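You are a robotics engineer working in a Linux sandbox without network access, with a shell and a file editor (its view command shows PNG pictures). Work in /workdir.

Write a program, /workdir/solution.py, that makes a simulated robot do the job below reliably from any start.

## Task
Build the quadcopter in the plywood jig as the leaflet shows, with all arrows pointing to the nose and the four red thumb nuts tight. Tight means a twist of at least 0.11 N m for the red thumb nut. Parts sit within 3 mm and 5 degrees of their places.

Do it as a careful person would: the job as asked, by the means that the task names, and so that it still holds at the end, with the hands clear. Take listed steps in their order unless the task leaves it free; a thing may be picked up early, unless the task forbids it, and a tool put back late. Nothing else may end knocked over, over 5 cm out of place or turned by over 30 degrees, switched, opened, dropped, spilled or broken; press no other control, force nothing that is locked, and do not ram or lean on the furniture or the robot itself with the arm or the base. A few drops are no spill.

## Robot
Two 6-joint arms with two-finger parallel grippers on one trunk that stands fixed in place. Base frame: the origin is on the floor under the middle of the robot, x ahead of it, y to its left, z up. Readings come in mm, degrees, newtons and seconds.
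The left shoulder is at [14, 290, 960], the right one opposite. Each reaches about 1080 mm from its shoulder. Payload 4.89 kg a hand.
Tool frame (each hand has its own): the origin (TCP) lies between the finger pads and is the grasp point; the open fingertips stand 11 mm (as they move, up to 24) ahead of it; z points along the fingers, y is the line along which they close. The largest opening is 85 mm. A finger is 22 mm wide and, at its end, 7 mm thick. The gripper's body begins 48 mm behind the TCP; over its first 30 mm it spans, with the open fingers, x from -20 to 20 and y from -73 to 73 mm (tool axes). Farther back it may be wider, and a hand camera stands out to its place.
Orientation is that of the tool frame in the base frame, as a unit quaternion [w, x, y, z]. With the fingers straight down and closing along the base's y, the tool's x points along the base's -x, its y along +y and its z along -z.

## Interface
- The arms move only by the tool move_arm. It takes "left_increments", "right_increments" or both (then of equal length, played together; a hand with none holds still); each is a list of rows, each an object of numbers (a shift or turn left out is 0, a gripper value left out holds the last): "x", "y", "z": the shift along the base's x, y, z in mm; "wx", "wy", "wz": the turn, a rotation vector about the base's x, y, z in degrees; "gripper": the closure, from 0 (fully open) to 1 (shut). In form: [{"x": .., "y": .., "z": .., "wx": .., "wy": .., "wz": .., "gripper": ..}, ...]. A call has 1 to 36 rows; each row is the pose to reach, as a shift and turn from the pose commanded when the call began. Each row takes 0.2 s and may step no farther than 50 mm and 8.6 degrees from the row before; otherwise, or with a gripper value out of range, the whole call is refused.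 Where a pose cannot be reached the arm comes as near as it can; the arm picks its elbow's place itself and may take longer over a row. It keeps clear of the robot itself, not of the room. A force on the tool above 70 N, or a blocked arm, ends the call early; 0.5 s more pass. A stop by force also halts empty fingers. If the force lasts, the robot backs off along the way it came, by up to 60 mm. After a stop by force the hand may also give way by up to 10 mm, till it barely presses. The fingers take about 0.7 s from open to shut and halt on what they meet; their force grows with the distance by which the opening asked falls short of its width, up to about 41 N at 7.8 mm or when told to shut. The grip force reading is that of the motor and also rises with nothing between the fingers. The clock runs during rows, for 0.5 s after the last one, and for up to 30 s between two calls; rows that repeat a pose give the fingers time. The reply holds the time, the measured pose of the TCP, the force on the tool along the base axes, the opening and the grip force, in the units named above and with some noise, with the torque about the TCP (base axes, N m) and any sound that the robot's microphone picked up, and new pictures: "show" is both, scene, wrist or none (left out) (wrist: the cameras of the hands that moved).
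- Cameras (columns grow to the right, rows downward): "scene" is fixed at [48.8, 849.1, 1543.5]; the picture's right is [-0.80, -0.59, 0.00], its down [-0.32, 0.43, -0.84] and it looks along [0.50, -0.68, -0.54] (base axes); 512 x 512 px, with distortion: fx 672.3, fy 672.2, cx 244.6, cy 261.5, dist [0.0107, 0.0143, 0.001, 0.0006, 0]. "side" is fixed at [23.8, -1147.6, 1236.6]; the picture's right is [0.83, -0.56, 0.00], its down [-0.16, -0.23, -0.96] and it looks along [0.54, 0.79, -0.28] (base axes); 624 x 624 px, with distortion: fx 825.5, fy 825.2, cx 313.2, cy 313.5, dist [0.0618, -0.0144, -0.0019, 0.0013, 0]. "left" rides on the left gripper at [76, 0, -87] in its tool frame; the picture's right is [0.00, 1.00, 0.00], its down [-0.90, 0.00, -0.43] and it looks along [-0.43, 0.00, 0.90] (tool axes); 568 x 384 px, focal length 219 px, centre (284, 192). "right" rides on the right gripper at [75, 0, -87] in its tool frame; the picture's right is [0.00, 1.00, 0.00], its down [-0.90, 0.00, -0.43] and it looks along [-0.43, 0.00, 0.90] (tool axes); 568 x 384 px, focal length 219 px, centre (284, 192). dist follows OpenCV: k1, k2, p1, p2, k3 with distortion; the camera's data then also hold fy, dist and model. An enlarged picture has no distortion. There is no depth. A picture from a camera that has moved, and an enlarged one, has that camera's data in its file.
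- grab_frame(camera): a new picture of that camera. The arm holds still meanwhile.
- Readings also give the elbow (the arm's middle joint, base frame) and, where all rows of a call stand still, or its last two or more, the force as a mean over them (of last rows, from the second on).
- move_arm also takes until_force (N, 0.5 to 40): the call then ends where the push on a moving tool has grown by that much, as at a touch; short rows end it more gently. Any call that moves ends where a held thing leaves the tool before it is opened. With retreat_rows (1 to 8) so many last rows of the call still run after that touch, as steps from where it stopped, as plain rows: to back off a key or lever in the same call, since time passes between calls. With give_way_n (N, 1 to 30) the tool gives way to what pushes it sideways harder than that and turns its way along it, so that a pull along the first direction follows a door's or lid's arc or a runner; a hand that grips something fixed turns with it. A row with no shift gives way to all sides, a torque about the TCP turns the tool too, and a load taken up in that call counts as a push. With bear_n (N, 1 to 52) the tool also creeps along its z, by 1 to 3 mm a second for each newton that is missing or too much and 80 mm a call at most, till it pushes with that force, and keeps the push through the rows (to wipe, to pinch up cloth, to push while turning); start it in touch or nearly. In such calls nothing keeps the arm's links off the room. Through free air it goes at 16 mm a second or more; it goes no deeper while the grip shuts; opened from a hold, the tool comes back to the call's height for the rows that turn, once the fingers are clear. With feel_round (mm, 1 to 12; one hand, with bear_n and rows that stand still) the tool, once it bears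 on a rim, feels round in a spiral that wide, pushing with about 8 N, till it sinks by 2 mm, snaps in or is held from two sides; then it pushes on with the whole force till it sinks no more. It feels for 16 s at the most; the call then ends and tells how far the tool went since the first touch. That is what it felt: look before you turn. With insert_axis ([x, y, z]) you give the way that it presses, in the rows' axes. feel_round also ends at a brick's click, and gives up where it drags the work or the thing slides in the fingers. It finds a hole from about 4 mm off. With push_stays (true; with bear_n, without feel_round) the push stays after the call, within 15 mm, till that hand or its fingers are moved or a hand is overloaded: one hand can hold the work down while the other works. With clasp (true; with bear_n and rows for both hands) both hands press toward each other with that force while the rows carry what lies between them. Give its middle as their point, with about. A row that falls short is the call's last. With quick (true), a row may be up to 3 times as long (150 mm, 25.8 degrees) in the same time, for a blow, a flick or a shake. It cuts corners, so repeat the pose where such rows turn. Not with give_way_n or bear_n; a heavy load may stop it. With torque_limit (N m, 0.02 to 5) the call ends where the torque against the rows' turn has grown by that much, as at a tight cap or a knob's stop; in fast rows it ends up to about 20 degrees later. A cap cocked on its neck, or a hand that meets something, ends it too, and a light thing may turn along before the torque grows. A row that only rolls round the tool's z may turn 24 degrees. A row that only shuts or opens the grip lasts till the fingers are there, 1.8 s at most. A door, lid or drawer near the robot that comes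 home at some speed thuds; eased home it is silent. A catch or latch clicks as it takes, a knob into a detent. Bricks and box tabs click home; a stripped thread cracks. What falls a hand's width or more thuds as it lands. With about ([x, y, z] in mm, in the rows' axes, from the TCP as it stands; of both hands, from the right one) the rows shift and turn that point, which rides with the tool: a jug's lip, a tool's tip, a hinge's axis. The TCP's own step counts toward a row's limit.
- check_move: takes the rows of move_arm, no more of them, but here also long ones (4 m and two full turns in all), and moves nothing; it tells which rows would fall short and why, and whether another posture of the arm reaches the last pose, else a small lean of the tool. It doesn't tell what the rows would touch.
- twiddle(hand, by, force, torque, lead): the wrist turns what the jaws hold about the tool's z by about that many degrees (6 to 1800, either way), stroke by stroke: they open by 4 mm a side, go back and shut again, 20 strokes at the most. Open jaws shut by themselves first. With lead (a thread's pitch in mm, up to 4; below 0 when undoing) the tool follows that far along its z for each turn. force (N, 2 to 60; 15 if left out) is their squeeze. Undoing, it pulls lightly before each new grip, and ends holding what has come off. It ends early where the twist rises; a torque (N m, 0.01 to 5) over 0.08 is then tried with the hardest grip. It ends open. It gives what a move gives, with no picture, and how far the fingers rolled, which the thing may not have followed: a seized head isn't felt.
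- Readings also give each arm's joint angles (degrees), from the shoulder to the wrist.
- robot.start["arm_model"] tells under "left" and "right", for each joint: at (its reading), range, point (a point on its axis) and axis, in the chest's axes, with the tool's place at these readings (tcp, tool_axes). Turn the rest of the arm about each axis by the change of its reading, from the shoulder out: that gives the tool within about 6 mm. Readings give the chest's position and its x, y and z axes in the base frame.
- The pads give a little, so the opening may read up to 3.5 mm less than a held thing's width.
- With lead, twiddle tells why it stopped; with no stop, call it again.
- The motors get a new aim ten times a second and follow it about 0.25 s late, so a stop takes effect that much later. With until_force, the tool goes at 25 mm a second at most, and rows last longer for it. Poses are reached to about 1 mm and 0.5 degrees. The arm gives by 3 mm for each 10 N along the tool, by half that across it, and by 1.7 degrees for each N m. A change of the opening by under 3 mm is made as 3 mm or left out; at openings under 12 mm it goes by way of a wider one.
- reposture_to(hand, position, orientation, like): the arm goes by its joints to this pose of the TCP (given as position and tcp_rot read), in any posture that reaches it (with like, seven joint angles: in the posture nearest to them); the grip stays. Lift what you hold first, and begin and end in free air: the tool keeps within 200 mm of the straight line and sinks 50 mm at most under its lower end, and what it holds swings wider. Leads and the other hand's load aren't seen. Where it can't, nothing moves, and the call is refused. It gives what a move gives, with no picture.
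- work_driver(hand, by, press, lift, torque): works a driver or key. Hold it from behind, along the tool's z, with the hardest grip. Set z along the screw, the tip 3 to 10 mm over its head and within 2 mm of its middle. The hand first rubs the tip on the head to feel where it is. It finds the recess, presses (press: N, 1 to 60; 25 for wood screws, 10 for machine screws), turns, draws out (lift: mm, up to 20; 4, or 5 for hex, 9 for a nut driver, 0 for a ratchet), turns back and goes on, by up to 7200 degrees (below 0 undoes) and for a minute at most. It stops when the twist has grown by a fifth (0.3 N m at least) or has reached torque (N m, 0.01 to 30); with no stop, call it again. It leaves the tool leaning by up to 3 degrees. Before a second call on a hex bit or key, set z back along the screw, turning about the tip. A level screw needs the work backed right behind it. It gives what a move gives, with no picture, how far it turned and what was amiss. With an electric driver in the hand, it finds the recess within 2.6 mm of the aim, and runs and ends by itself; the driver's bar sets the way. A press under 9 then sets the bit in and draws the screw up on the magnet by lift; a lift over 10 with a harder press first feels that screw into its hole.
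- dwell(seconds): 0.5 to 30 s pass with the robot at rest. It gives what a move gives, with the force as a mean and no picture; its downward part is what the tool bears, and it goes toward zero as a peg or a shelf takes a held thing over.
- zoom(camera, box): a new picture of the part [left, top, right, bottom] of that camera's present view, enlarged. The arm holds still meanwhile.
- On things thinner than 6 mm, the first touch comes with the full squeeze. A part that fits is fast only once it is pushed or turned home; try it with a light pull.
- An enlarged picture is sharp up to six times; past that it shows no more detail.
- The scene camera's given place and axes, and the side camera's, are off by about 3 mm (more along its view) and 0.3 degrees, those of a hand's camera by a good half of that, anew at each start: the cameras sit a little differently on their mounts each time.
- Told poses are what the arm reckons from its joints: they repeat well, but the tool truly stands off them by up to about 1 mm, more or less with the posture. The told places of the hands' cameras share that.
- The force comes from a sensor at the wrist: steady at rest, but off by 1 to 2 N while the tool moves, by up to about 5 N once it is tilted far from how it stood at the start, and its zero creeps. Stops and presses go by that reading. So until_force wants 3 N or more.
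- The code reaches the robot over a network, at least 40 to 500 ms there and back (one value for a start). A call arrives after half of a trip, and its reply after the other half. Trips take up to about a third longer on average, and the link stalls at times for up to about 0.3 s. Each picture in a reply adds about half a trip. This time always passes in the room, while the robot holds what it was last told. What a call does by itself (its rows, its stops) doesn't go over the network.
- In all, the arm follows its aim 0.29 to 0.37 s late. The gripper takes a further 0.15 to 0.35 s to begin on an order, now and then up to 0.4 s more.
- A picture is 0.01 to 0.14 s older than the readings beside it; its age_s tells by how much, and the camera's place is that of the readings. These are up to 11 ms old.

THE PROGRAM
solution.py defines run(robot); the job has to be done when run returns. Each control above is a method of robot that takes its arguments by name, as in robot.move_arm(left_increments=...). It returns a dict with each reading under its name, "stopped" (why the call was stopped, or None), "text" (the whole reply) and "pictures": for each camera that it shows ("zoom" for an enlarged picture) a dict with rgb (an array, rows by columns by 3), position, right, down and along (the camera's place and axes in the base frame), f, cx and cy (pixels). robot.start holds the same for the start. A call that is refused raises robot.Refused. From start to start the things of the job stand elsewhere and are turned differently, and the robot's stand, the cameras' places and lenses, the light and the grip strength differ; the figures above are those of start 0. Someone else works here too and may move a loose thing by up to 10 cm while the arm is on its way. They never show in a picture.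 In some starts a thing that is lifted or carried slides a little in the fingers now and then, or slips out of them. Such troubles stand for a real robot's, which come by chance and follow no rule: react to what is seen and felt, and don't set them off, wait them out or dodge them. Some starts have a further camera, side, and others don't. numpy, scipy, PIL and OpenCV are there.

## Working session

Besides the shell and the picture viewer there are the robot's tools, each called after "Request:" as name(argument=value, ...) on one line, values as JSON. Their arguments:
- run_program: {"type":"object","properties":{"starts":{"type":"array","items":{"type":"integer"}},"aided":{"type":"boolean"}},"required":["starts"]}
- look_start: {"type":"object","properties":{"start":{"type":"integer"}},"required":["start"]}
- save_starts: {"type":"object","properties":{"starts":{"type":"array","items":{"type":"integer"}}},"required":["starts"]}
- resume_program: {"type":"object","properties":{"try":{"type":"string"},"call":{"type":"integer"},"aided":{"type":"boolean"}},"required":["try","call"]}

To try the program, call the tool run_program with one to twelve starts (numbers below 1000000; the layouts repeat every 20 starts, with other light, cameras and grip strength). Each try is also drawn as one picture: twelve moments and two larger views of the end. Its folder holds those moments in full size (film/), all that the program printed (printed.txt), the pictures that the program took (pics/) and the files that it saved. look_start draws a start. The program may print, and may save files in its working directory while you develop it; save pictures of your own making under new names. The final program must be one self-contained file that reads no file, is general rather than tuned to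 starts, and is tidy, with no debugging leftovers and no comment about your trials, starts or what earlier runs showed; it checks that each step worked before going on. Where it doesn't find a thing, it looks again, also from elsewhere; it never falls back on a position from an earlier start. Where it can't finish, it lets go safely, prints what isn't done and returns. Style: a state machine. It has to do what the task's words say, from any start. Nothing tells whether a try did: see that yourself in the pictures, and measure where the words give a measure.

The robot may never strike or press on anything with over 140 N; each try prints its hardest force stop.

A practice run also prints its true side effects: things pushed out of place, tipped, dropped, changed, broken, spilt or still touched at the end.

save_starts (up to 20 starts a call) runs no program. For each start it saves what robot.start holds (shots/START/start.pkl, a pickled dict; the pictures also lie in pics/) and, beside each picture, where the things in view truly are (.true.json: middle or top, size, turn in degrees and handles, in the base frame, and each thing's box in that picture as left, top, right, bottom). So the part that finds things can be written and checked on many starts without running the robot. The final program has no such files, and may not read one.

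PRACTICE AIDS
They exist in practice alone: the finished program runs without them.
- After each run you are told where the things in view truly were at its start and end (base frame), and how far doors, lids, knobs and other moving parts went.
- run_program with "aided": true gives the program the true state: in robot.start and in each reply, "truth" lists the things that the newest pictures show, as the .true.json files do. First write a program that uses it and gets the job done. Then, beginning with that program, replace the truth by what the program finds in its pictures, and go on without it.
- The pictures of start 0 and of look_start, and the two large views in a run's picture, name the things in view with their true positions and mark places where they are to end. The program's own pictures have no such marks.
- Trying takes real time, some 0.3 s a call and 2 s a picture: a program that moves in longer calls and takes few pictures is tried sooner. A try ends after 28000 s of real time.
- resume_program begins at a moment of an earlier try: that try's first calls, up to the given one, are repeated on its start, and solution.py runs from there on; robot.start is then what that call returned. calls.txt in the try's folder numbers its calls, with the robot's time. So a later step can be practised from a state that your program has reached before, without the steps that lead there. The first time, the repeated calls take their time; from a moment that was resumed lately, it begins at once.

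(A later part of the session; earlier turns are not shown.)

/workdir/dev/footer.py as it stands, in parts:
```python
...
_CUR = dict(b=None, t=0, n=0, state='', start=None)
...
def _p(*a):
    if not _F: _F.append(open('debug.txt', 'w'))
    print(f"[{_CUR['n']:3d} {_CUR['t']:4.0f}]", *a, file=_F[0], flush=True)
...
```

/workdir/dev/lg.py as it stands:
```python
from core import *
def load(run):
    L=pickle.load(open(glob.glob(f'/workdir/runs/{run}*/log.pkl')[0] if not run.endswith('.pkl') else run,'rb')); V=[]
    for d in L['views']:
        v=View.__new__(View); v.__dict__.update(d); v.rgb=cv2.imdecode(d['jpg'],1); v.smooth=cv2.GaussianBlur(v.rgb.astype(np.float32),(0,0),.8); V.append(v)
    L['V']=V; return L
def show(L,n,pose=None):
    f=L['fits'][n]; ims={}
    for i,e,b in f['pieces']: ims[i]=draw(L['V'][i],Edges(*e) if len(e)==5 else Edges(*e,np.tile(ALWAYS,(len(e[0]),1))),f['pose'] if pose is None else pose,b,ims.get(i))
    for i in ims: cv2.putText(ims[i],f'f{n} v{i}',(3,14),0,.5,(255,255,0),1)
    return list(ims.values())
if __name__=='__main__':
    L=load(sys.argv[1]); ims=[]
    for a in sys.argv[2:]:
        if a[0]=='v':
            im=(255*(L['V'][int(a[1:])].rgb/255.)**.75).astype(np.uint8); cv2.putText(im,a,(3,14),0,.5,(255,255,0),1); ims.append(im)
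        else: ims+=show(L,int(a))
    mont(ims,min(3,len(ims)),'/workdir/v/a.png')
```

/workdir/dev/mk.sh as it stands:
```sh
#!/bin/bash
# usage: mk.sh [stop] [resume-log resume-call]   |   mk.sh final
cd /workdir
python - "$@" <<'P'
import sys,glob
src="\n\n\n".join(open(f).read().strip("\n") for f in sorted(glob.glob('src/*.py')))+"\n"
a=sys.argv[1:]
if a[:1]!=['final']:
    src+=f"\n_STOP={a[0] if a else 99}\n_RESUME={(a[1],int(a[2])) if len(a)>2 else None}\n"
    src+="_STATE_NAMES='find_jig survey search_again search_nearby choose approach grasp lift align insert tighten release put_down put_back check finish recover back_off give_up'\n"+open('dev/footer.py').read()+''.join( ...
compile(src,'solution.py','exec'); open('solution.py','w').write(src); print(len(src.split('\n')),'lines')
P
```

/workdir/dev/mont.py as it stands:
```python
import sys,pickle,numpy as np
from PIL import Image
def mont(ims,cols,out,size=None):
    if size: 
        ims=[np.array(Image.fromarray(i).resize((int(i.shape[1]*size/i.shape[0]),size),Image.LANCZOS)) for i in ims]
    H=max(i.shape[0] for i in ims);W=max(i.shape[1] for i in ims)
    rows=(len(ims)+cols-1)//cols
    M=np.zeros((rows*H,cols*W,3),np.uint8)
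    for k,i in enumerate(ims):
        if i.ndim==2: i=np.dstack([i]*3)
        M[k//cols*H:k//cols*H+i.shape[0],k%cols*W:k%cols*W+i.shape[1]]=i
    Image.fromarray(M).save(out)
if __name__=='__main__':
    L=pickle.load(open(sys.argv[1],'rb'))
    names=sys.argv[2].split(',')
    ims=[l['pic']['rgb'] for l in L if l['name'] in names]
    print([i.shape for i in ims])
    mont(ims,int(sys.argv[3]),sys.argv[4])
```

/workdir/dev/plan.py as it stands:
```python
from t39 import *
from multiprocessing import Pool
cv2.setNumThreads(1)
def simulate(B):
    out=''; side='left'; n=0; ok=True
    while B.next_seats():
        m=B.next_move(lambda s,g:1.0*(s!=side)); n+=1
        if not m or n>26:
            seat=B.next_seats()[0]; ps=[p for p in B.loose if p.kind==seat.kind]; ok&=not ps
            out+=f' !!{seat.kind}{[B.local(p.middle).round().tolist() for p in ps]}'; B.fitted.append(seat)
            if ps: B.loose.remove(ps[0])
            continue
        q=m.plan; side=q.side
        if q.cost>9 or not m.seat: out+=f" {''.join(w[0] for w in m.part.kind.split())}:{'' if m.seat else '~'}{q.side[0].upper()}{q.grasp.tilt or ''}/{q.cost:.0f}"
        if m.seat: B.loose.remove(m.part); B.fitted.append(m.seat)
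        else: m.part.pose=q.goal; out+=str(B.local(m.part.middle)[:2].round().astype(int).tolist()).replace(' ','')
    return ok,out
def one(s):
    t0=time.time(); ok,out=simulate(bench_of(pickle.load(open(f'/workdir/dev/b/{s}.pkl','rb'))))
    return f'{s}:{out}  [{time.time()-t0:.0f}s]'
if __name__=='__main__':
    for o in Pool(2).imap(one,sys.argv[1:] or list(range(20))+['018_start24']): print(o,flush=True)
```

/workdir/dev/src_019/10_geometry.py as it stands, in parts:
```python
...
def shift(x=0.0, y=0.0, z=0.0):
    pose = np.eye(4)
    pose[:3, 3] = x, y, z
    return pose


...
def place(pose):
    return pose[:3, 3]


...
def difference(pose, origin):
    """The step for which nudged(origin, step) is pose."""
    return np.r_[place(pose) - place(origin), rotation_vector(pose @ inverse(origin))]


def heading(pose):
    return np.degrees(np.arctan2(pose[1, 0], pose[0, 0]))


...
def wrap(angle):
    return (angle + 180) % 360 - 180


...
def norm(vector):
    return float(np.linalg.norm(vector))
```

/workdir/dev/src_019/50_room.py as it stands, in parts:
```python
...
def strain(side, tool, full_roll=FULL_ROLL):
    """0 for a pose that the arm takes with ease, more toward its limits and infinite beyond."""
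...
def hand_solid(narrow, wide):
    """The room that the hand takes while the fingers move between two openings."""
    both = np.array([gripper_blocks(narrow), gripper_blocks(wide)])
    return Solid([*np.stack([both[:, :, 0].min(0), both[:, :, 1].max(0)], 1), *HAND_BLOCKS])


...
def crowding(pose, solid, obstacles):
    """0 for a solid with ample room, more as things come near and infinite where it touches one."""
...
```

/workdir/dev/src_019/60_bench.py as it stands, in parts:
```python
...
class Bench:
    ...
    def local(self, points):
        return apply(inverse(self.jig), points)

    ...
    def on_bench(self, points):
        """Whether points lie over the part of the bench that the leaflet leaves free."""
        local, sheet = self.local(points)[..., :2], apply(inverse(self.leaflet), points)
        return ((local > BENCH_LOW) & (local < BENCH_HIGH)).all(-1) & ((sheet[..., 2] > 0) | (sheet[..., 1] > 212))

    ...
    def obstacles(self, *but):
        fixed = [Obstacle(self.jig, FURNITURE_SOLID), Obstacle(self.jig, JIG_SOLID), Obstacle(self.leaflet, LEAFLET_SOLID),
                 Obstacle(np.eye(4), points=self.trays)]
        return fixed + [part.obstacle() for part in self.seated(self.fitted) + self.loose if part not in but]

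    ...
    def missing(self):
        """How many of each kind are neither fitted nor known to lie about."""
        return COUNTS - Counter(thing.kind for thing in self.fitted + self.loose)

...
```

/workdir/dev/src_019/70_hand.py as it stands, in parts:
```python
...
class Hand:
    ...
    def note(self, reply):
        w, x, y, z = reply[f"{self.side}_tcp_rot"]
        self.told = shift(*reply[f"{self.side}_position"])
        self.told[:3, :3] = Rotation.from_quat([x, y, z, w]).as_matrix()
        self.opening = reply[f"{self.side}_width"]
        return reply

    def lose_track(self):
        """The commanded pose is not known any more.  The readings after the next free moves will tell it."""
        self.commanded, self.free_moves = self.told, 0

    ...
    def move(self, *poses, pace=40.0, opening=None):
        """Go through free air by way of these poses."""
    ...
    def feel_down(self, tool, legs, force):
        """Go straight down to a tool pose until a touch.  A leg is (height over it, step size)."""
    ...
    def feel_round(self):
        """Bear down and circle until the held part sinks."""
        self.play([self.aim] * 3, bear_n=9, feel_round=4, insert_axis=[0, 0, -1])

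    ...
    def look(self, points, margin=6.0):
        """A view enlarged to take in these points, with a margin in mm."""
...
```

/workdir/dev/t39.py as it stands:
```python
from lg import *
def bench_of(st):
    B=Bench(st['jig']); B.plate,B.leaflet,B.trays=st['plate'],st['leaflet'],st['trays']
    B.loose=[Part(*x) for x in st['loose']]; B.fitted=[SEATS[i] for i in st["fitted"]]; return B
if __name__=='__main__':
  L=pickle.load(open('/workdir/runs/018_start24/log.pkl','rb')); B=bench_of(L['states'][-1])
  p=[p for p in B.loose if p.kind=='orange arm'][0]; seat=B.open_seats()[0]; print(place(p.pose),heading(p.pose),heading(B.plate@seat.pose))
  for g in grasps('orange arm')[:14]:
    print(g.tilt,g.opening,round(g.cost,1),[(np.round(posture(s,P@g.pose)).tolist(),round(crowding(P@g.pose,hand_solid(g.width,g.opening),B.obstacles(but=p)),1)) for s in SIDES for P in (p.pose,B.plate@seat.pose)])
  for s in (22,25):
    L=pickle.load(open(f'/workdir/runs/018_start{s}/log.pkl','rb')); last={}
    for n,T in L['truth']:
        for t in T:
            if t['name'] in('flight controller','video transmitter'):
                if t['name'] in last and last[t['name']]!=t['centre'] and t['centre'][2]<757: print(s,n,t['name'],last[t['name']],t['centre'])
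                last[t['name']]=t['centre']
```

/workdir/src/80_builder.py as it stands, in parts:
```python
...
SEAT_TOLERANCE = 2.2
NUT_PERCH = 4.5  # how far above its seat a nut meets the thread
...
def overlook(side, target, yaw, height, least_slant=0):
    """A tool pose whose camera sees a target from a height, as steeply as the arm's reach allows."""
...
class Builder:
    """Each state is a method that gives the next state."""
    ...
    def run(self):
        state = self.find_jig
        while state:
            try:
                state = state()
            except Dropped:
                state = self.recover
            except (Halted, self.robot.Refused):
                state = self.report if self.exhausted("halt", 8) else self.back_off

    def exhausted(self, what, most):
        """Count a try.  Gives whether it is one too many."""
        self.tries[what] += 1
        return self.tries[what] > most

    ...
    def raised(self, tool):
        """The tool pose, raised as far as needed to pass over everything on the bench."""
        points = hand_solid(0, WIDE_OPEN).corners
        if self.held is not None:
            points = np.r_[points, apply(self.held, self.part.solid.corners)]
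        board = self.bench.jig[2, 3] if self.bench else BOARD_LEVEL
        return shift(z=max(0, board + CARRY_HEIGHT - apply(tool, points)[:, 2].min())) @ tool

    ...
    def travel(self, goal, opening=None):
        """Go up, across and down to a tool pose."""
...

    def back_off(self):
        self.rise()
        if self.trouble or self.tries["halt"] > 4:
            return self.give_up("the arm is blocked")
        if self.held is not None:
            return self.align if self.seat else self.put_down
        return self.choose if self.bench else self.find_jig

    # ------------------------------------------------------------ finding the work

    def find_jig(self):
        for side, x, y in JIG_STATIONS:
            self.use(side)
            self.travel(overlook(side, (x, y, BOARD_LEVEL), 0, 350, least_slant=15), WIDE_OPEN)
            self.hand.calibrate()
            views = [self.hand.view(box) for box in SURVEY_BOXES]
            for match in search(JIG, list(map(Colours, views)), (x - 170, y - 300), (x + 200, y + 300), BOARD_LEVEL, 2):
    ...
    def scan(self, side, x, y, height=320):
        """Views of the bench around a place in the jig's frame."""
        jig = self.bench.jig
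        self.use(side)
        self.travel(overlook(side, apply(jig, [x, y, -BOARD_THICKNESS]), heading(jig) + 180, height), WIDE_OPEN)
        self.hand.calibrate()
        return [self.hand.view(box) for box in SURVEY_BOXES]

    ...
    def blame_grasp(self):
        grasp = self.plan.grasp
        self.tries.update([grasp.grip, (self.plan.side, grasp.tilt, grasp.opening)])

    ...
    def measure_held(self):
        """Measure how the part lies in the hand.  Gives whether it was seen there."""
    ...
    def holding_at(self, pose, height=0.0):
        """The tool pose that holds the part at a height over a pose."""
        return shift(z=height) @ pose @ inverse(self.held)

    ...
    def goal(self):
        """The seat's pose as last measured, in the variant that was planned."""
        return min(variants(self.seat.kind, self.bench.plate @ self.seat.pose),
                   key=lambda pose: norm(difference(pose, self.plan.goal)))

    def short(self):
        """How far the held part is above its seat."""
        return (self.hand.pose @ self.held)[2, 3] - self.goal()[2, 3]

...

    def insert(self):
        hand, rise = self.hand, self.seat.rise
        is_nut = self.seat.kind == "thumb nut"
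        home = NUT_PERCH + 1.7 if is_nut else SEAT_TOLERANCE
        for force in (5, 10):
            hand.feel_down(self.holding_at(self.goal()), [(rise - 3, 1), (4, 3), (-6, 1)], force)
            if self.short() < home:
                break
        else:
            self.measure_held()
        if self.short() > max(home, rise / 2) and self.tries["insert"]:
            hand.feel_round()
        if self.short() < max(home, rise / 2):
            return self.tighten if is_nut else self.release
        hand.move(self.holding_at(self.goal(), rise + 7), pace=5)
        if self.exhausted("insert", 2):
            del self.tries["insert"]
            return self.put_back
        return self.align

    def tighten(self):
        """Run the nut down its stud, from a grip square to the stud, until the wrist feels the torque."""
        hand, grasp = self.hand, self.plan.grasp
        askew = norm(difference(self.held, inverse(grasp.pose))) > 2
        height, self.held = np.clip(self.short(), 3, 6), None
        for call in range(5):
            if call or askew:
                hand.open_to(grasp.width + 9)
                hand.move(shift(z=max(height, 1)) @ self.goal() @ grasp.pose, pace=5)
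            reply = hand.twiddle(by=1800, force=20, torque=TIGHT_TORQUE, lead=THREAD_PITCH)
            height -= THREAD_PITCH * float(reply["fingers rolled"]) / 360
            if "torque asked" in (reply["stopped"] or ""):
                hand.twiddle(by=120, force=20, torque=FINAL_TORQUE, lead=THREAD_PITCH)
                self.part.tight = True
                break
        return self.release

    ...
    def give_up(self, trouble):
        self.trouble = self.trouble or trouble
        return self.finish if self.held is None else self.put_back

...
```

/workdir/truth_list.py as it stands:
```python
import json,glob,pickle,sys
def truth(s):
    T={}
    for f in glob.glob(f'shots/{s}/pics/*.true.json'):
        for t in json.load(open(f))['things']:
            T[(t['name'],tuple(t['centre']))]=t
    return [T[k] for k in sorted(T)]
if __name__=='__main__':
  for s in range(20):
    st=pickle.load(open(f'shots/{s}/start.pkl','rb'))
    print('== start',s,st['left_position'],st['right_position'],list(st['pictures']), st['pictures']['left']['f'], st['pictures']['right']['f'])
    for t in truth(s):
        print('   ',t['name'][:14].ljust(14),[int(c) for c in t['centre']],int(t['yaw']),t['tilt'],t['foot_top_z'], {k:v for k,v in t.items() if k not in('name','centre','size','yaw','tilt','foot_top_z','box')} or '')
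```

View /workdir/v/a.png

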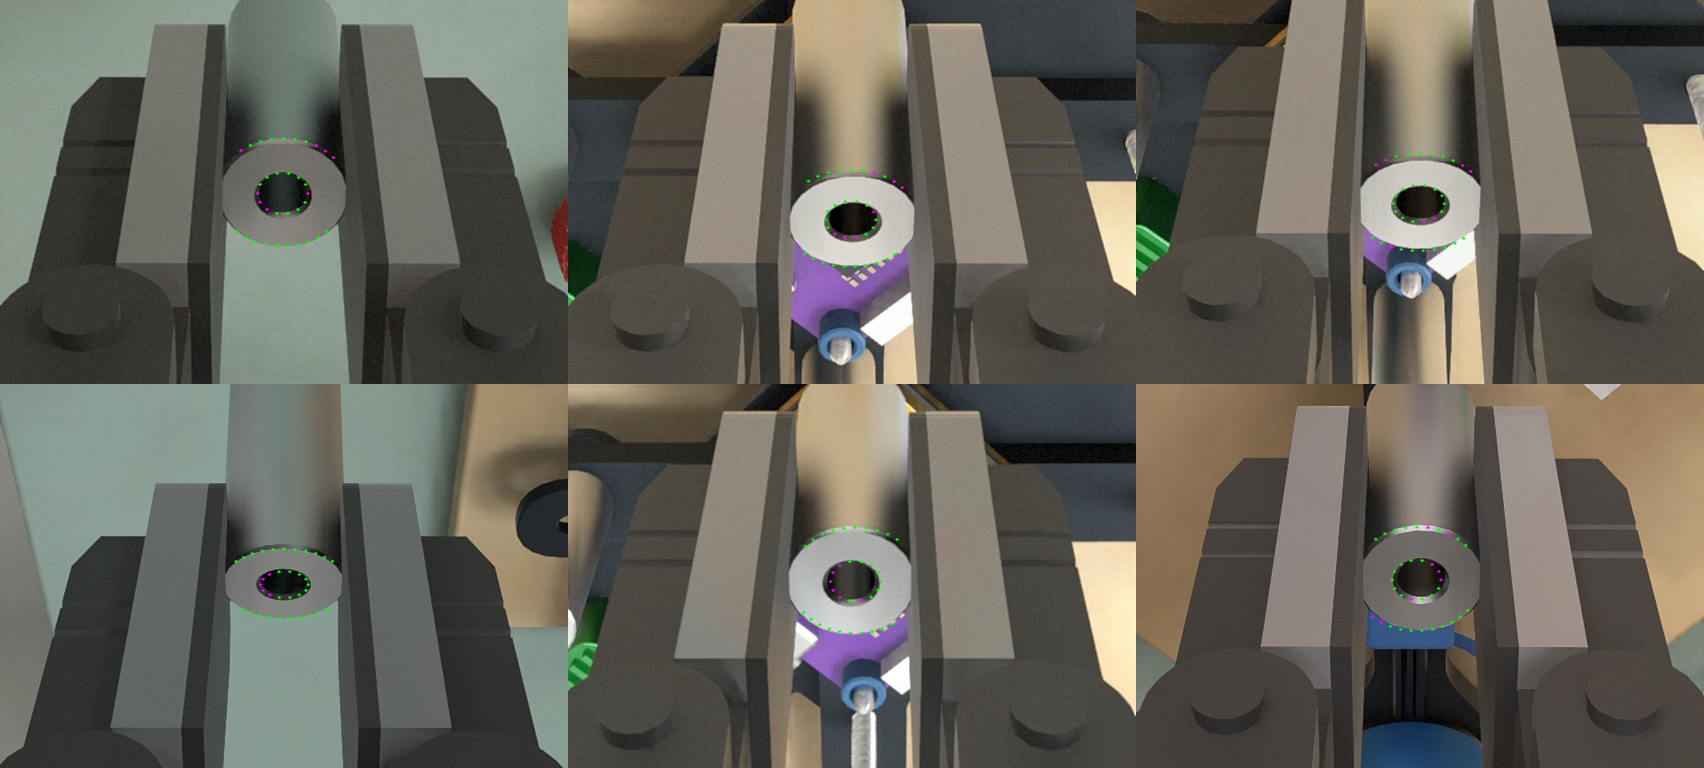

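```bash
cd /workdir; cat > dev/ed.py <<'P'
def sub(p,a,b):
    p='/workdir/src/'+p; s=open(p).read(); assert s.count(a)==1,(p,a,s.count(a)); open(p,'w').write(s.replace(a,b))
def cut(p,a,b,new):
    p='/workdir/src/'+p; s=open(p).read(); assert s.count(a)==1,(p,a,s.count(a)); i=s.index(a); j=s.index(b,i) if b else len(s); open(p,'w').write(s[:i]+new+s[j:])
P
cd dev; python - <<'P'
from ed import *
b='80_builder.py'
cut(b,'    def back_off(self):','    # ------------------------------------------------------------ finding the work','''    def back_off(self):
        """A move was cut short.  Try it once more, and then another way."""
        self.rise()
        if self.trouble or self.tries["halt"] > 6:
            return self.give_up("the arm is blocked")
        if self.held is not None:
            return self.put_back if self.tries["halt"] % 2 == 0 else self.align if self.seat else self.put_down
        if self.plan:
            self.blame_grasp()
        return self.choose if self.bench else self.find_jig

''')
sub(b,'self.exhausted("halt", 8)','self.exhausted("halt", 10)')
cut(b,'    def insert(self):','    def tighten(self):','''    def lower(self, pose, force):
        """Lower the held part to a pose until a touch.  Gives whether it has come home."""
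        self.hand.feel_down(self.holding_at(pose), [(self.seat.rise - 3, 1), (4, 3), (-6, 1)], force)
        return self.short() < (NUT_PERCH + 1.7 if self.seat.kind == "thumb nut" else SEAT_TOLERANCE)

    def insert(self):
        """Lower the part onto its guides: gently, then firmly, and in a later try feeling round for them."""
        hand, rise = self.hand, self.seat.rise
        home = self.lower(self.goal(), 5) or self.lower(self.goal(), 8)
        if not home and self.measure_held() and self.tries["insert"] and self.short() > rise / 2:
            hand.feel_round()
            felt = difference(hand.pose @ self.held, self.goal())
            home = norm(felt[:2]) < 3 and self.lower(shift(*felt[:2]) @ self.goal(), 8)
        if self.seat.kind == "thumb nut" and home:
            return self.tighten
        if home or self.short() < rise / 2 and self.seat.kind != "thumb nut":
            return self.release
        hand.move(self.holding_at(self.goal(), rise + 7), pace=5)
        if self.exhausted("insert", 2):
            del self.tries["insert"]
            return self.put_back
        return self.align

''')
sub('70_hand.py','bear_n=9, feel_round=4,','bear_n=8, feel_round=2.5,')
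P
cat > exp_drop.py <<'P'

#TEMP injected drops.  _DROP: kind -> chance; _SKIP: don't recover, only record
import random as _rnd
_INJ = dict(row=None, rng=None, done=set(), n=0)
_DROPCFG = globals().get('_DROPCFG') or dict(chance={}, default=1.0, skip=True)
_lift0 = Builder.lift
def _lift(self):
    if _INJ['rng'] is None: _INJ['rng'] = _rnd.Random((_CUR['start'] or 0) * 7 + 1)
    r = _INJ['rng']; _INJ['row'] = None; key = len(self.bench.fitted)
    if key not in _INJ['done'] and self.seat and r.random() < _DROPCFG['chance'].get(self.part.kind, _DROPCFG['default']):
        far = norm(difference(self.plan.goal, self.plan.start)[:2])
        _INJ['row'] = r.randint(2, 8 + int(far / 17)); 
    _INJ['done'].add(key)
    return _lift0(self)
Builder.lift = _lift
_play0 = Hand.play
def _play(self, poses, opening=None, **o):
    k = _INJ['row']
    if k is None or not self.held_width: return _play0(self, poses, opening, **o)
    if o: _INJ['row'] = None; return _play0(self, poses, opening, **o)
    if k >= len(poses): _INJ['row'] -= len(poses); return _play0(self, poses, opening, **o)
    _INJ['row'] = None; poses = (list(poses) + [poses[-1]] * 3)[:k + 3]
    rows = [dict(zip(("x", "y", "z", "wx", "wy", "wz"), difference(p, self.aim).round(3).tolist())) for p in poses[:36]]
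    rows[min(k, len(rows) - 1)]['gripper'] = float(np.clip(1 - (self.held_width + 7) / 85, 0, 1))
    rep = self.note(self.robot.move_arm(**{f"{self.side}_increments": rows})); self.lose_track()
    _p('INJECT', _CUR['b'].part.kind, 'hand', place(self.pose)); _INJ['n'] += 1; _INJ['just'] = True
    raise Dropped
Hand.play = _play
def _landed(self, tag):
    names = {'stud plate': 'stud plate', 'orange arm': 'orange motor arm', 'blue arm': 'blue motor arm', 'spacer': 'frame spacer', 'thumb nut': 'red thumb nut'}
    T = _CUR['rep'].get('truth', []); old = _INJ.get('known', {})
    for t in T:
        if t['name'] == names.get(self.part.kind, self.part.kind): _p('   ', tag, t['name'], t['centre'], 'jig', self.bench.local(t['centre']).round(), 'yaw', t['yaw'], 'tilt', t['tilt'], t['foot_top_z'], 'dist', round(norm((np.array(t['centre']) - self.part.middle)[:2])))
_recover0 = Builder.recover
def _recover(self):
    nxt = _recover0(self)
    if not _DROPCFG['skip'] or 'arm' in self.part.kind or 'plate' in self.part.kind or not self.seat: return nxt
    x, y, _ = np.clip(self.bench.local(self.part.middle), [-230, -330, 0], [140, 370, 0])
    self.robot.dwell(seconds=2)
    views = self.scan(self.hand.side, x, y, 320); _p('    SCAN', [v.n for v in views]); _landed(self, 'LANDED')
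    names = {'spacer': 'frame spacer', 'thumb nut': 'red thumb nut'}; kn = [p.middle for p in self.bench.loose if p is not self.part]
    T = [t for t in _CUR['rep'].get('truth', []) if t['name'] == names.get(self.part.kind, self.part.kind) and all(norm(np.array(t['centre']) - q) > 8 for q in kn + _INJ.setdefault('gone', []))]
    if T:
        t = min(T, key=lambda t: norm((np.array(t['centre']) - self.part.middle)[:2])); c = np.array(t['centre']); _INJ['gone'].append(c)
        _p('    DROPPED', self.part.kind, c, 'jig', self.bench.local(c).round(), 'yaw', t['yaw'], 'tilt', t['tilt'], t['foot_top_z'], 'dist', round(norm((c - self.part.middle)[:2])))
        if self.bench.on_bench(c) and c[2] > 700:
            for hgt, dyaw in ((200, 0), (150, 40)):
                tool = self.raised(overlook(self.hand.side, c, heading(self.bench.jig) + 180 + dyaw, hgt))
                if strain(self.hand.side, tool) < 4 and not crowding(tool, hand_solid(85, 85), self.bench.obstacles()):
                    self.travel(tool); v = self.hand.look(np.array([c]), margin=75 if 'deck' in t['name'] else 45); _p('    CLOSE', v.n)
    else: _p('    DROPPED', self.part.kind, 'not in view')
    self.bench.loose.remove(self.part); self.bench.fitted.append(self.seat); self.tries.clear()
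    return self.choose
Builder.recover = _recover
P
cat > exp_collect.py <<'P'

_DROPCFG = dict(chance={'stud plate': .5, 'orange arm': .4, 'blue arm': .4}, default=1.0, skip=True)
P
cd ..; EXP="collect drop" dev/mk.sh; cd dev; python plan.py 2>&1 | tail -25
```

```text
1884 lines
0: sc:L-10/10  [17s]
1: sc:L10/10 vt:~R/3[-15,90]  [30s]
2: sc:L10/10 fc:L-10/11  [26s]
3: sc:L-10/10 vt:~R/2[-15,90]  [22s]
4: sc:R10/12  [31s]
5: sc:L-10/10  [20s]
6: sc:L10/10  [22s]
7: sc:L10/11 fc:L10/11 vt:~R/4[-15,90] s:R-30/10 tn:~R-40/17[15,90]  [33s]
8: !!speed controller[]  [18s]
9: sc:~R30/16[-15,-90] sc:L10/11 fc:~R-30/20[-15,90] vt:R-10/10 s:R-30/11  [29s]
10: sc:L10/10 vt:R-10/10  [21s]
11: sc:L-10/10 fc:~R-20/12[-15,90]  [23s]
12: ba:L-30/12 sc:R/12 vt:R-10/10 tn:~R-47/19[105,-30]  [26s]
13: sc:L-10/10 fc:R-20/20 vt:R-10/10  [24s]
14: sc:L-10/10 vt:R-10/10  [24s]
15: sc:L10/10  [24s]
16: sc:L-10/11 vt:R10/10  [24s]
17: sc:L-10/10 vt:R-10/9  [24s]
18: sc:L-10/10 vt:R-10/10  [30s]
19: sc:L-20/13 fc:L-10/10 vt:~R/3[-15,90] vt:L/11 tn:~R/3[15,90] tn:~R-30/14[15,90]  [37s]
018_start24: sc:R10/12  [33s]
```

```bash
cd /workdir/dev; cat plan.py; ls -la b | head -30; python - <<'P'
from core import *
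from t39 import bench_of
st=pickle.load(open('b/8.pkl','rb')); B=bench_of(st) if isinstance(st,dict) else st
for p in B.loose: print(p.kind,round(p.score,2),B.local(p.middle).round(),round(wrap(heading(p.pose)-heading(B.jig))))
print(B.missing())
P
```

```text
from t39 import *
from multiprocessing import Pool
cv2.setNumThreads(1)
def simulate(B):
    out=''; side='left'; n=0; ok=True
    while B.next_seats():
        m=B.next_move(lambda s,g:1.0*(s!=side)); n+=1
        if not m or n>26:
            seat=B.next_seats()[0]; ps=[p for p in B.loose if p.kind==seat.kind]; ok&=not ps
            out+=f' !!{seat.kind}{[B.local(p.middle).round().tolist() for p in ps]}'; B.fitted.append(seat)
            if ps: B.loose.remove(ps[0])
            continue
        q=m.plan; side=q.side
        if q.cost>9 or not m.seat: out+=f" {''.join(w[0] for w in m.part.kind.split())}:{'' if m.seat else '~'}{q.side[0].upper()}{q.grasp.tilt or ''}/{q.cost:.0f}"
        if m.seat: B.loose.remove(m.part); B.fitted.append(m.seat)
        else: m.part.pose=q.goal; out+=str(B.local(m.part.middle)[:2].round().astype(int).tolist()).replace(' ','')
    return ok,out
def one(s):
    t0=time.time(); ok,out=simulate(bench_of(pickle.load(open(f'/workdir/dev/b/{s}.pkl','rb'))))
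    return f'{s}:{out}  [{time.time()-t0:.0f}s]'
if __name__=='__main__':
    for o in Pool(2).imap(one,sys.argv[1:] or list(range(20))+['018_start24']): print(o,flush=True)
total 2392
drwxr-xr-x 2 agent agent  4096 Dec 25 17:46 .
drwxr-xr-x 4 agent agent  4096 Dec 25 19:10 ..
-rw-r--r-- 1 agent agent 96461 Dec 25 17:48 0.pkl
-rw-r--r-- 1 agent agent 92525 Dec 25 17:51 018_start20.pkl
-rw-r--r-- 1 agent agent 93605 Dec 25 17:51 018_start22.pkl
-rw-r--r-- 1 agent agent 87677 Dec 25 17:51 018_start23.pkl
-rw-r--r-- 1 agent agent 81941 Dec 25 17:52 018_start24.pkl
-rw-r--r-- 1 agent agent 87245 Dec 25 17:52 018_start25.pkl
-rw-r--r-- 1 agent agent 90463 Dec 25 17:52 018_start28.pkl
-rw-r--r-- 1 agent agent 89117 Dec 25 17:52 018_start31.pkl
-rw-r--r-- 1 agent agent 81917 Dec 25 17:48 1.pkl
-rw-r--r-- 1 agent agent 92861 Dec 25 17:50 10.pkl
-rw-r--r-- 1 agent agent 91181 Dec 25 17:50 11.pkl
-rw-r--r-- 1 agent agent 82205 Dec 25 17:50 12.pkl
-rw-r--r-- 1 agent agent 94685 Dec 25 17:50 13.pkl
-rw-r--r-- 1 agent agent 86405 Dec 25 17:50 14.pkl
-rw-r--r-- 1 agent agent 81413 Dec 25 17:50 15.pkl
-rw-r--r-- 1 agent agent 78149 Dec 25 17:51 16.pkl
-rw-r--r-- 1 agent agent 82037 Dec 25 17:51 17.pkl
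-rw-r--r-- 1 agent agent 90221 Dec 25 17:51 18.pkl
-rw-r--r-- 1 agent agent 93869 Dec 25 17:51 19.pkl
-rw-r--r-- 1 agent agent 94973 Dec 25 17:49 2.pkl
-rw-r--r-- 1 agent agent 87485 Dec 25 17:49 3.pkl
-rw-r--r-- 1 agent agent 84845 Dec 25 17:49 4.pkl
-rw-r--r-- 1 agent agent 85373 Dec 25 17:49 5.pkl
-rw-r--r-- 1 agent agent 83549 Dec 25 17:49 6.pkl
-rw-r--r-- 1 agent agent 86645 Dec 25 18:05 7.pkl
-rw-r--r-- 1 agent agent 90295 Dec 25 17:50 8.pkl
-rw-r--r-- 1 agent agent 88997 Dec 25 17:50 9.pkl
camera pod 0.97 [111. 403.   0.] -1
orange arm 0.94 [ 153. -264.   11.] 89
battery deck 0.91 [-77. 334.   4.] 180
flight controller 0.91 [104. 310.  -8.] 178
orange arm 0.9 [ -44. -247.   19.] 89
blue arm 0.87 [-109. -247.   21.] 88
blue arm 0.86 [  20. -247.   20.] 91
stud plate 0.81 [ 45. 196.  24.] 11
video transmitter 0.77 [ 25. 419.   3.] 0
spacer 0.99 [155. 125.   3.] -180
spacer 0.96 [168. 215.   3.] -179
spacer 0.96 [ 31. 331.   3.] 180
thumb nut 0.93 [148.  80.  -6.] -180
thumb nut 0.93 [ 43. 281.  -6.] -180
thumb nut 0.92 [ 55. 373.  -6.] 180
thumb nut 0.91 [-68. 437.  -6.] 180
spacer 0.89 [-120.  417.    3.] 180
Counter({'speed controller': 1})
```

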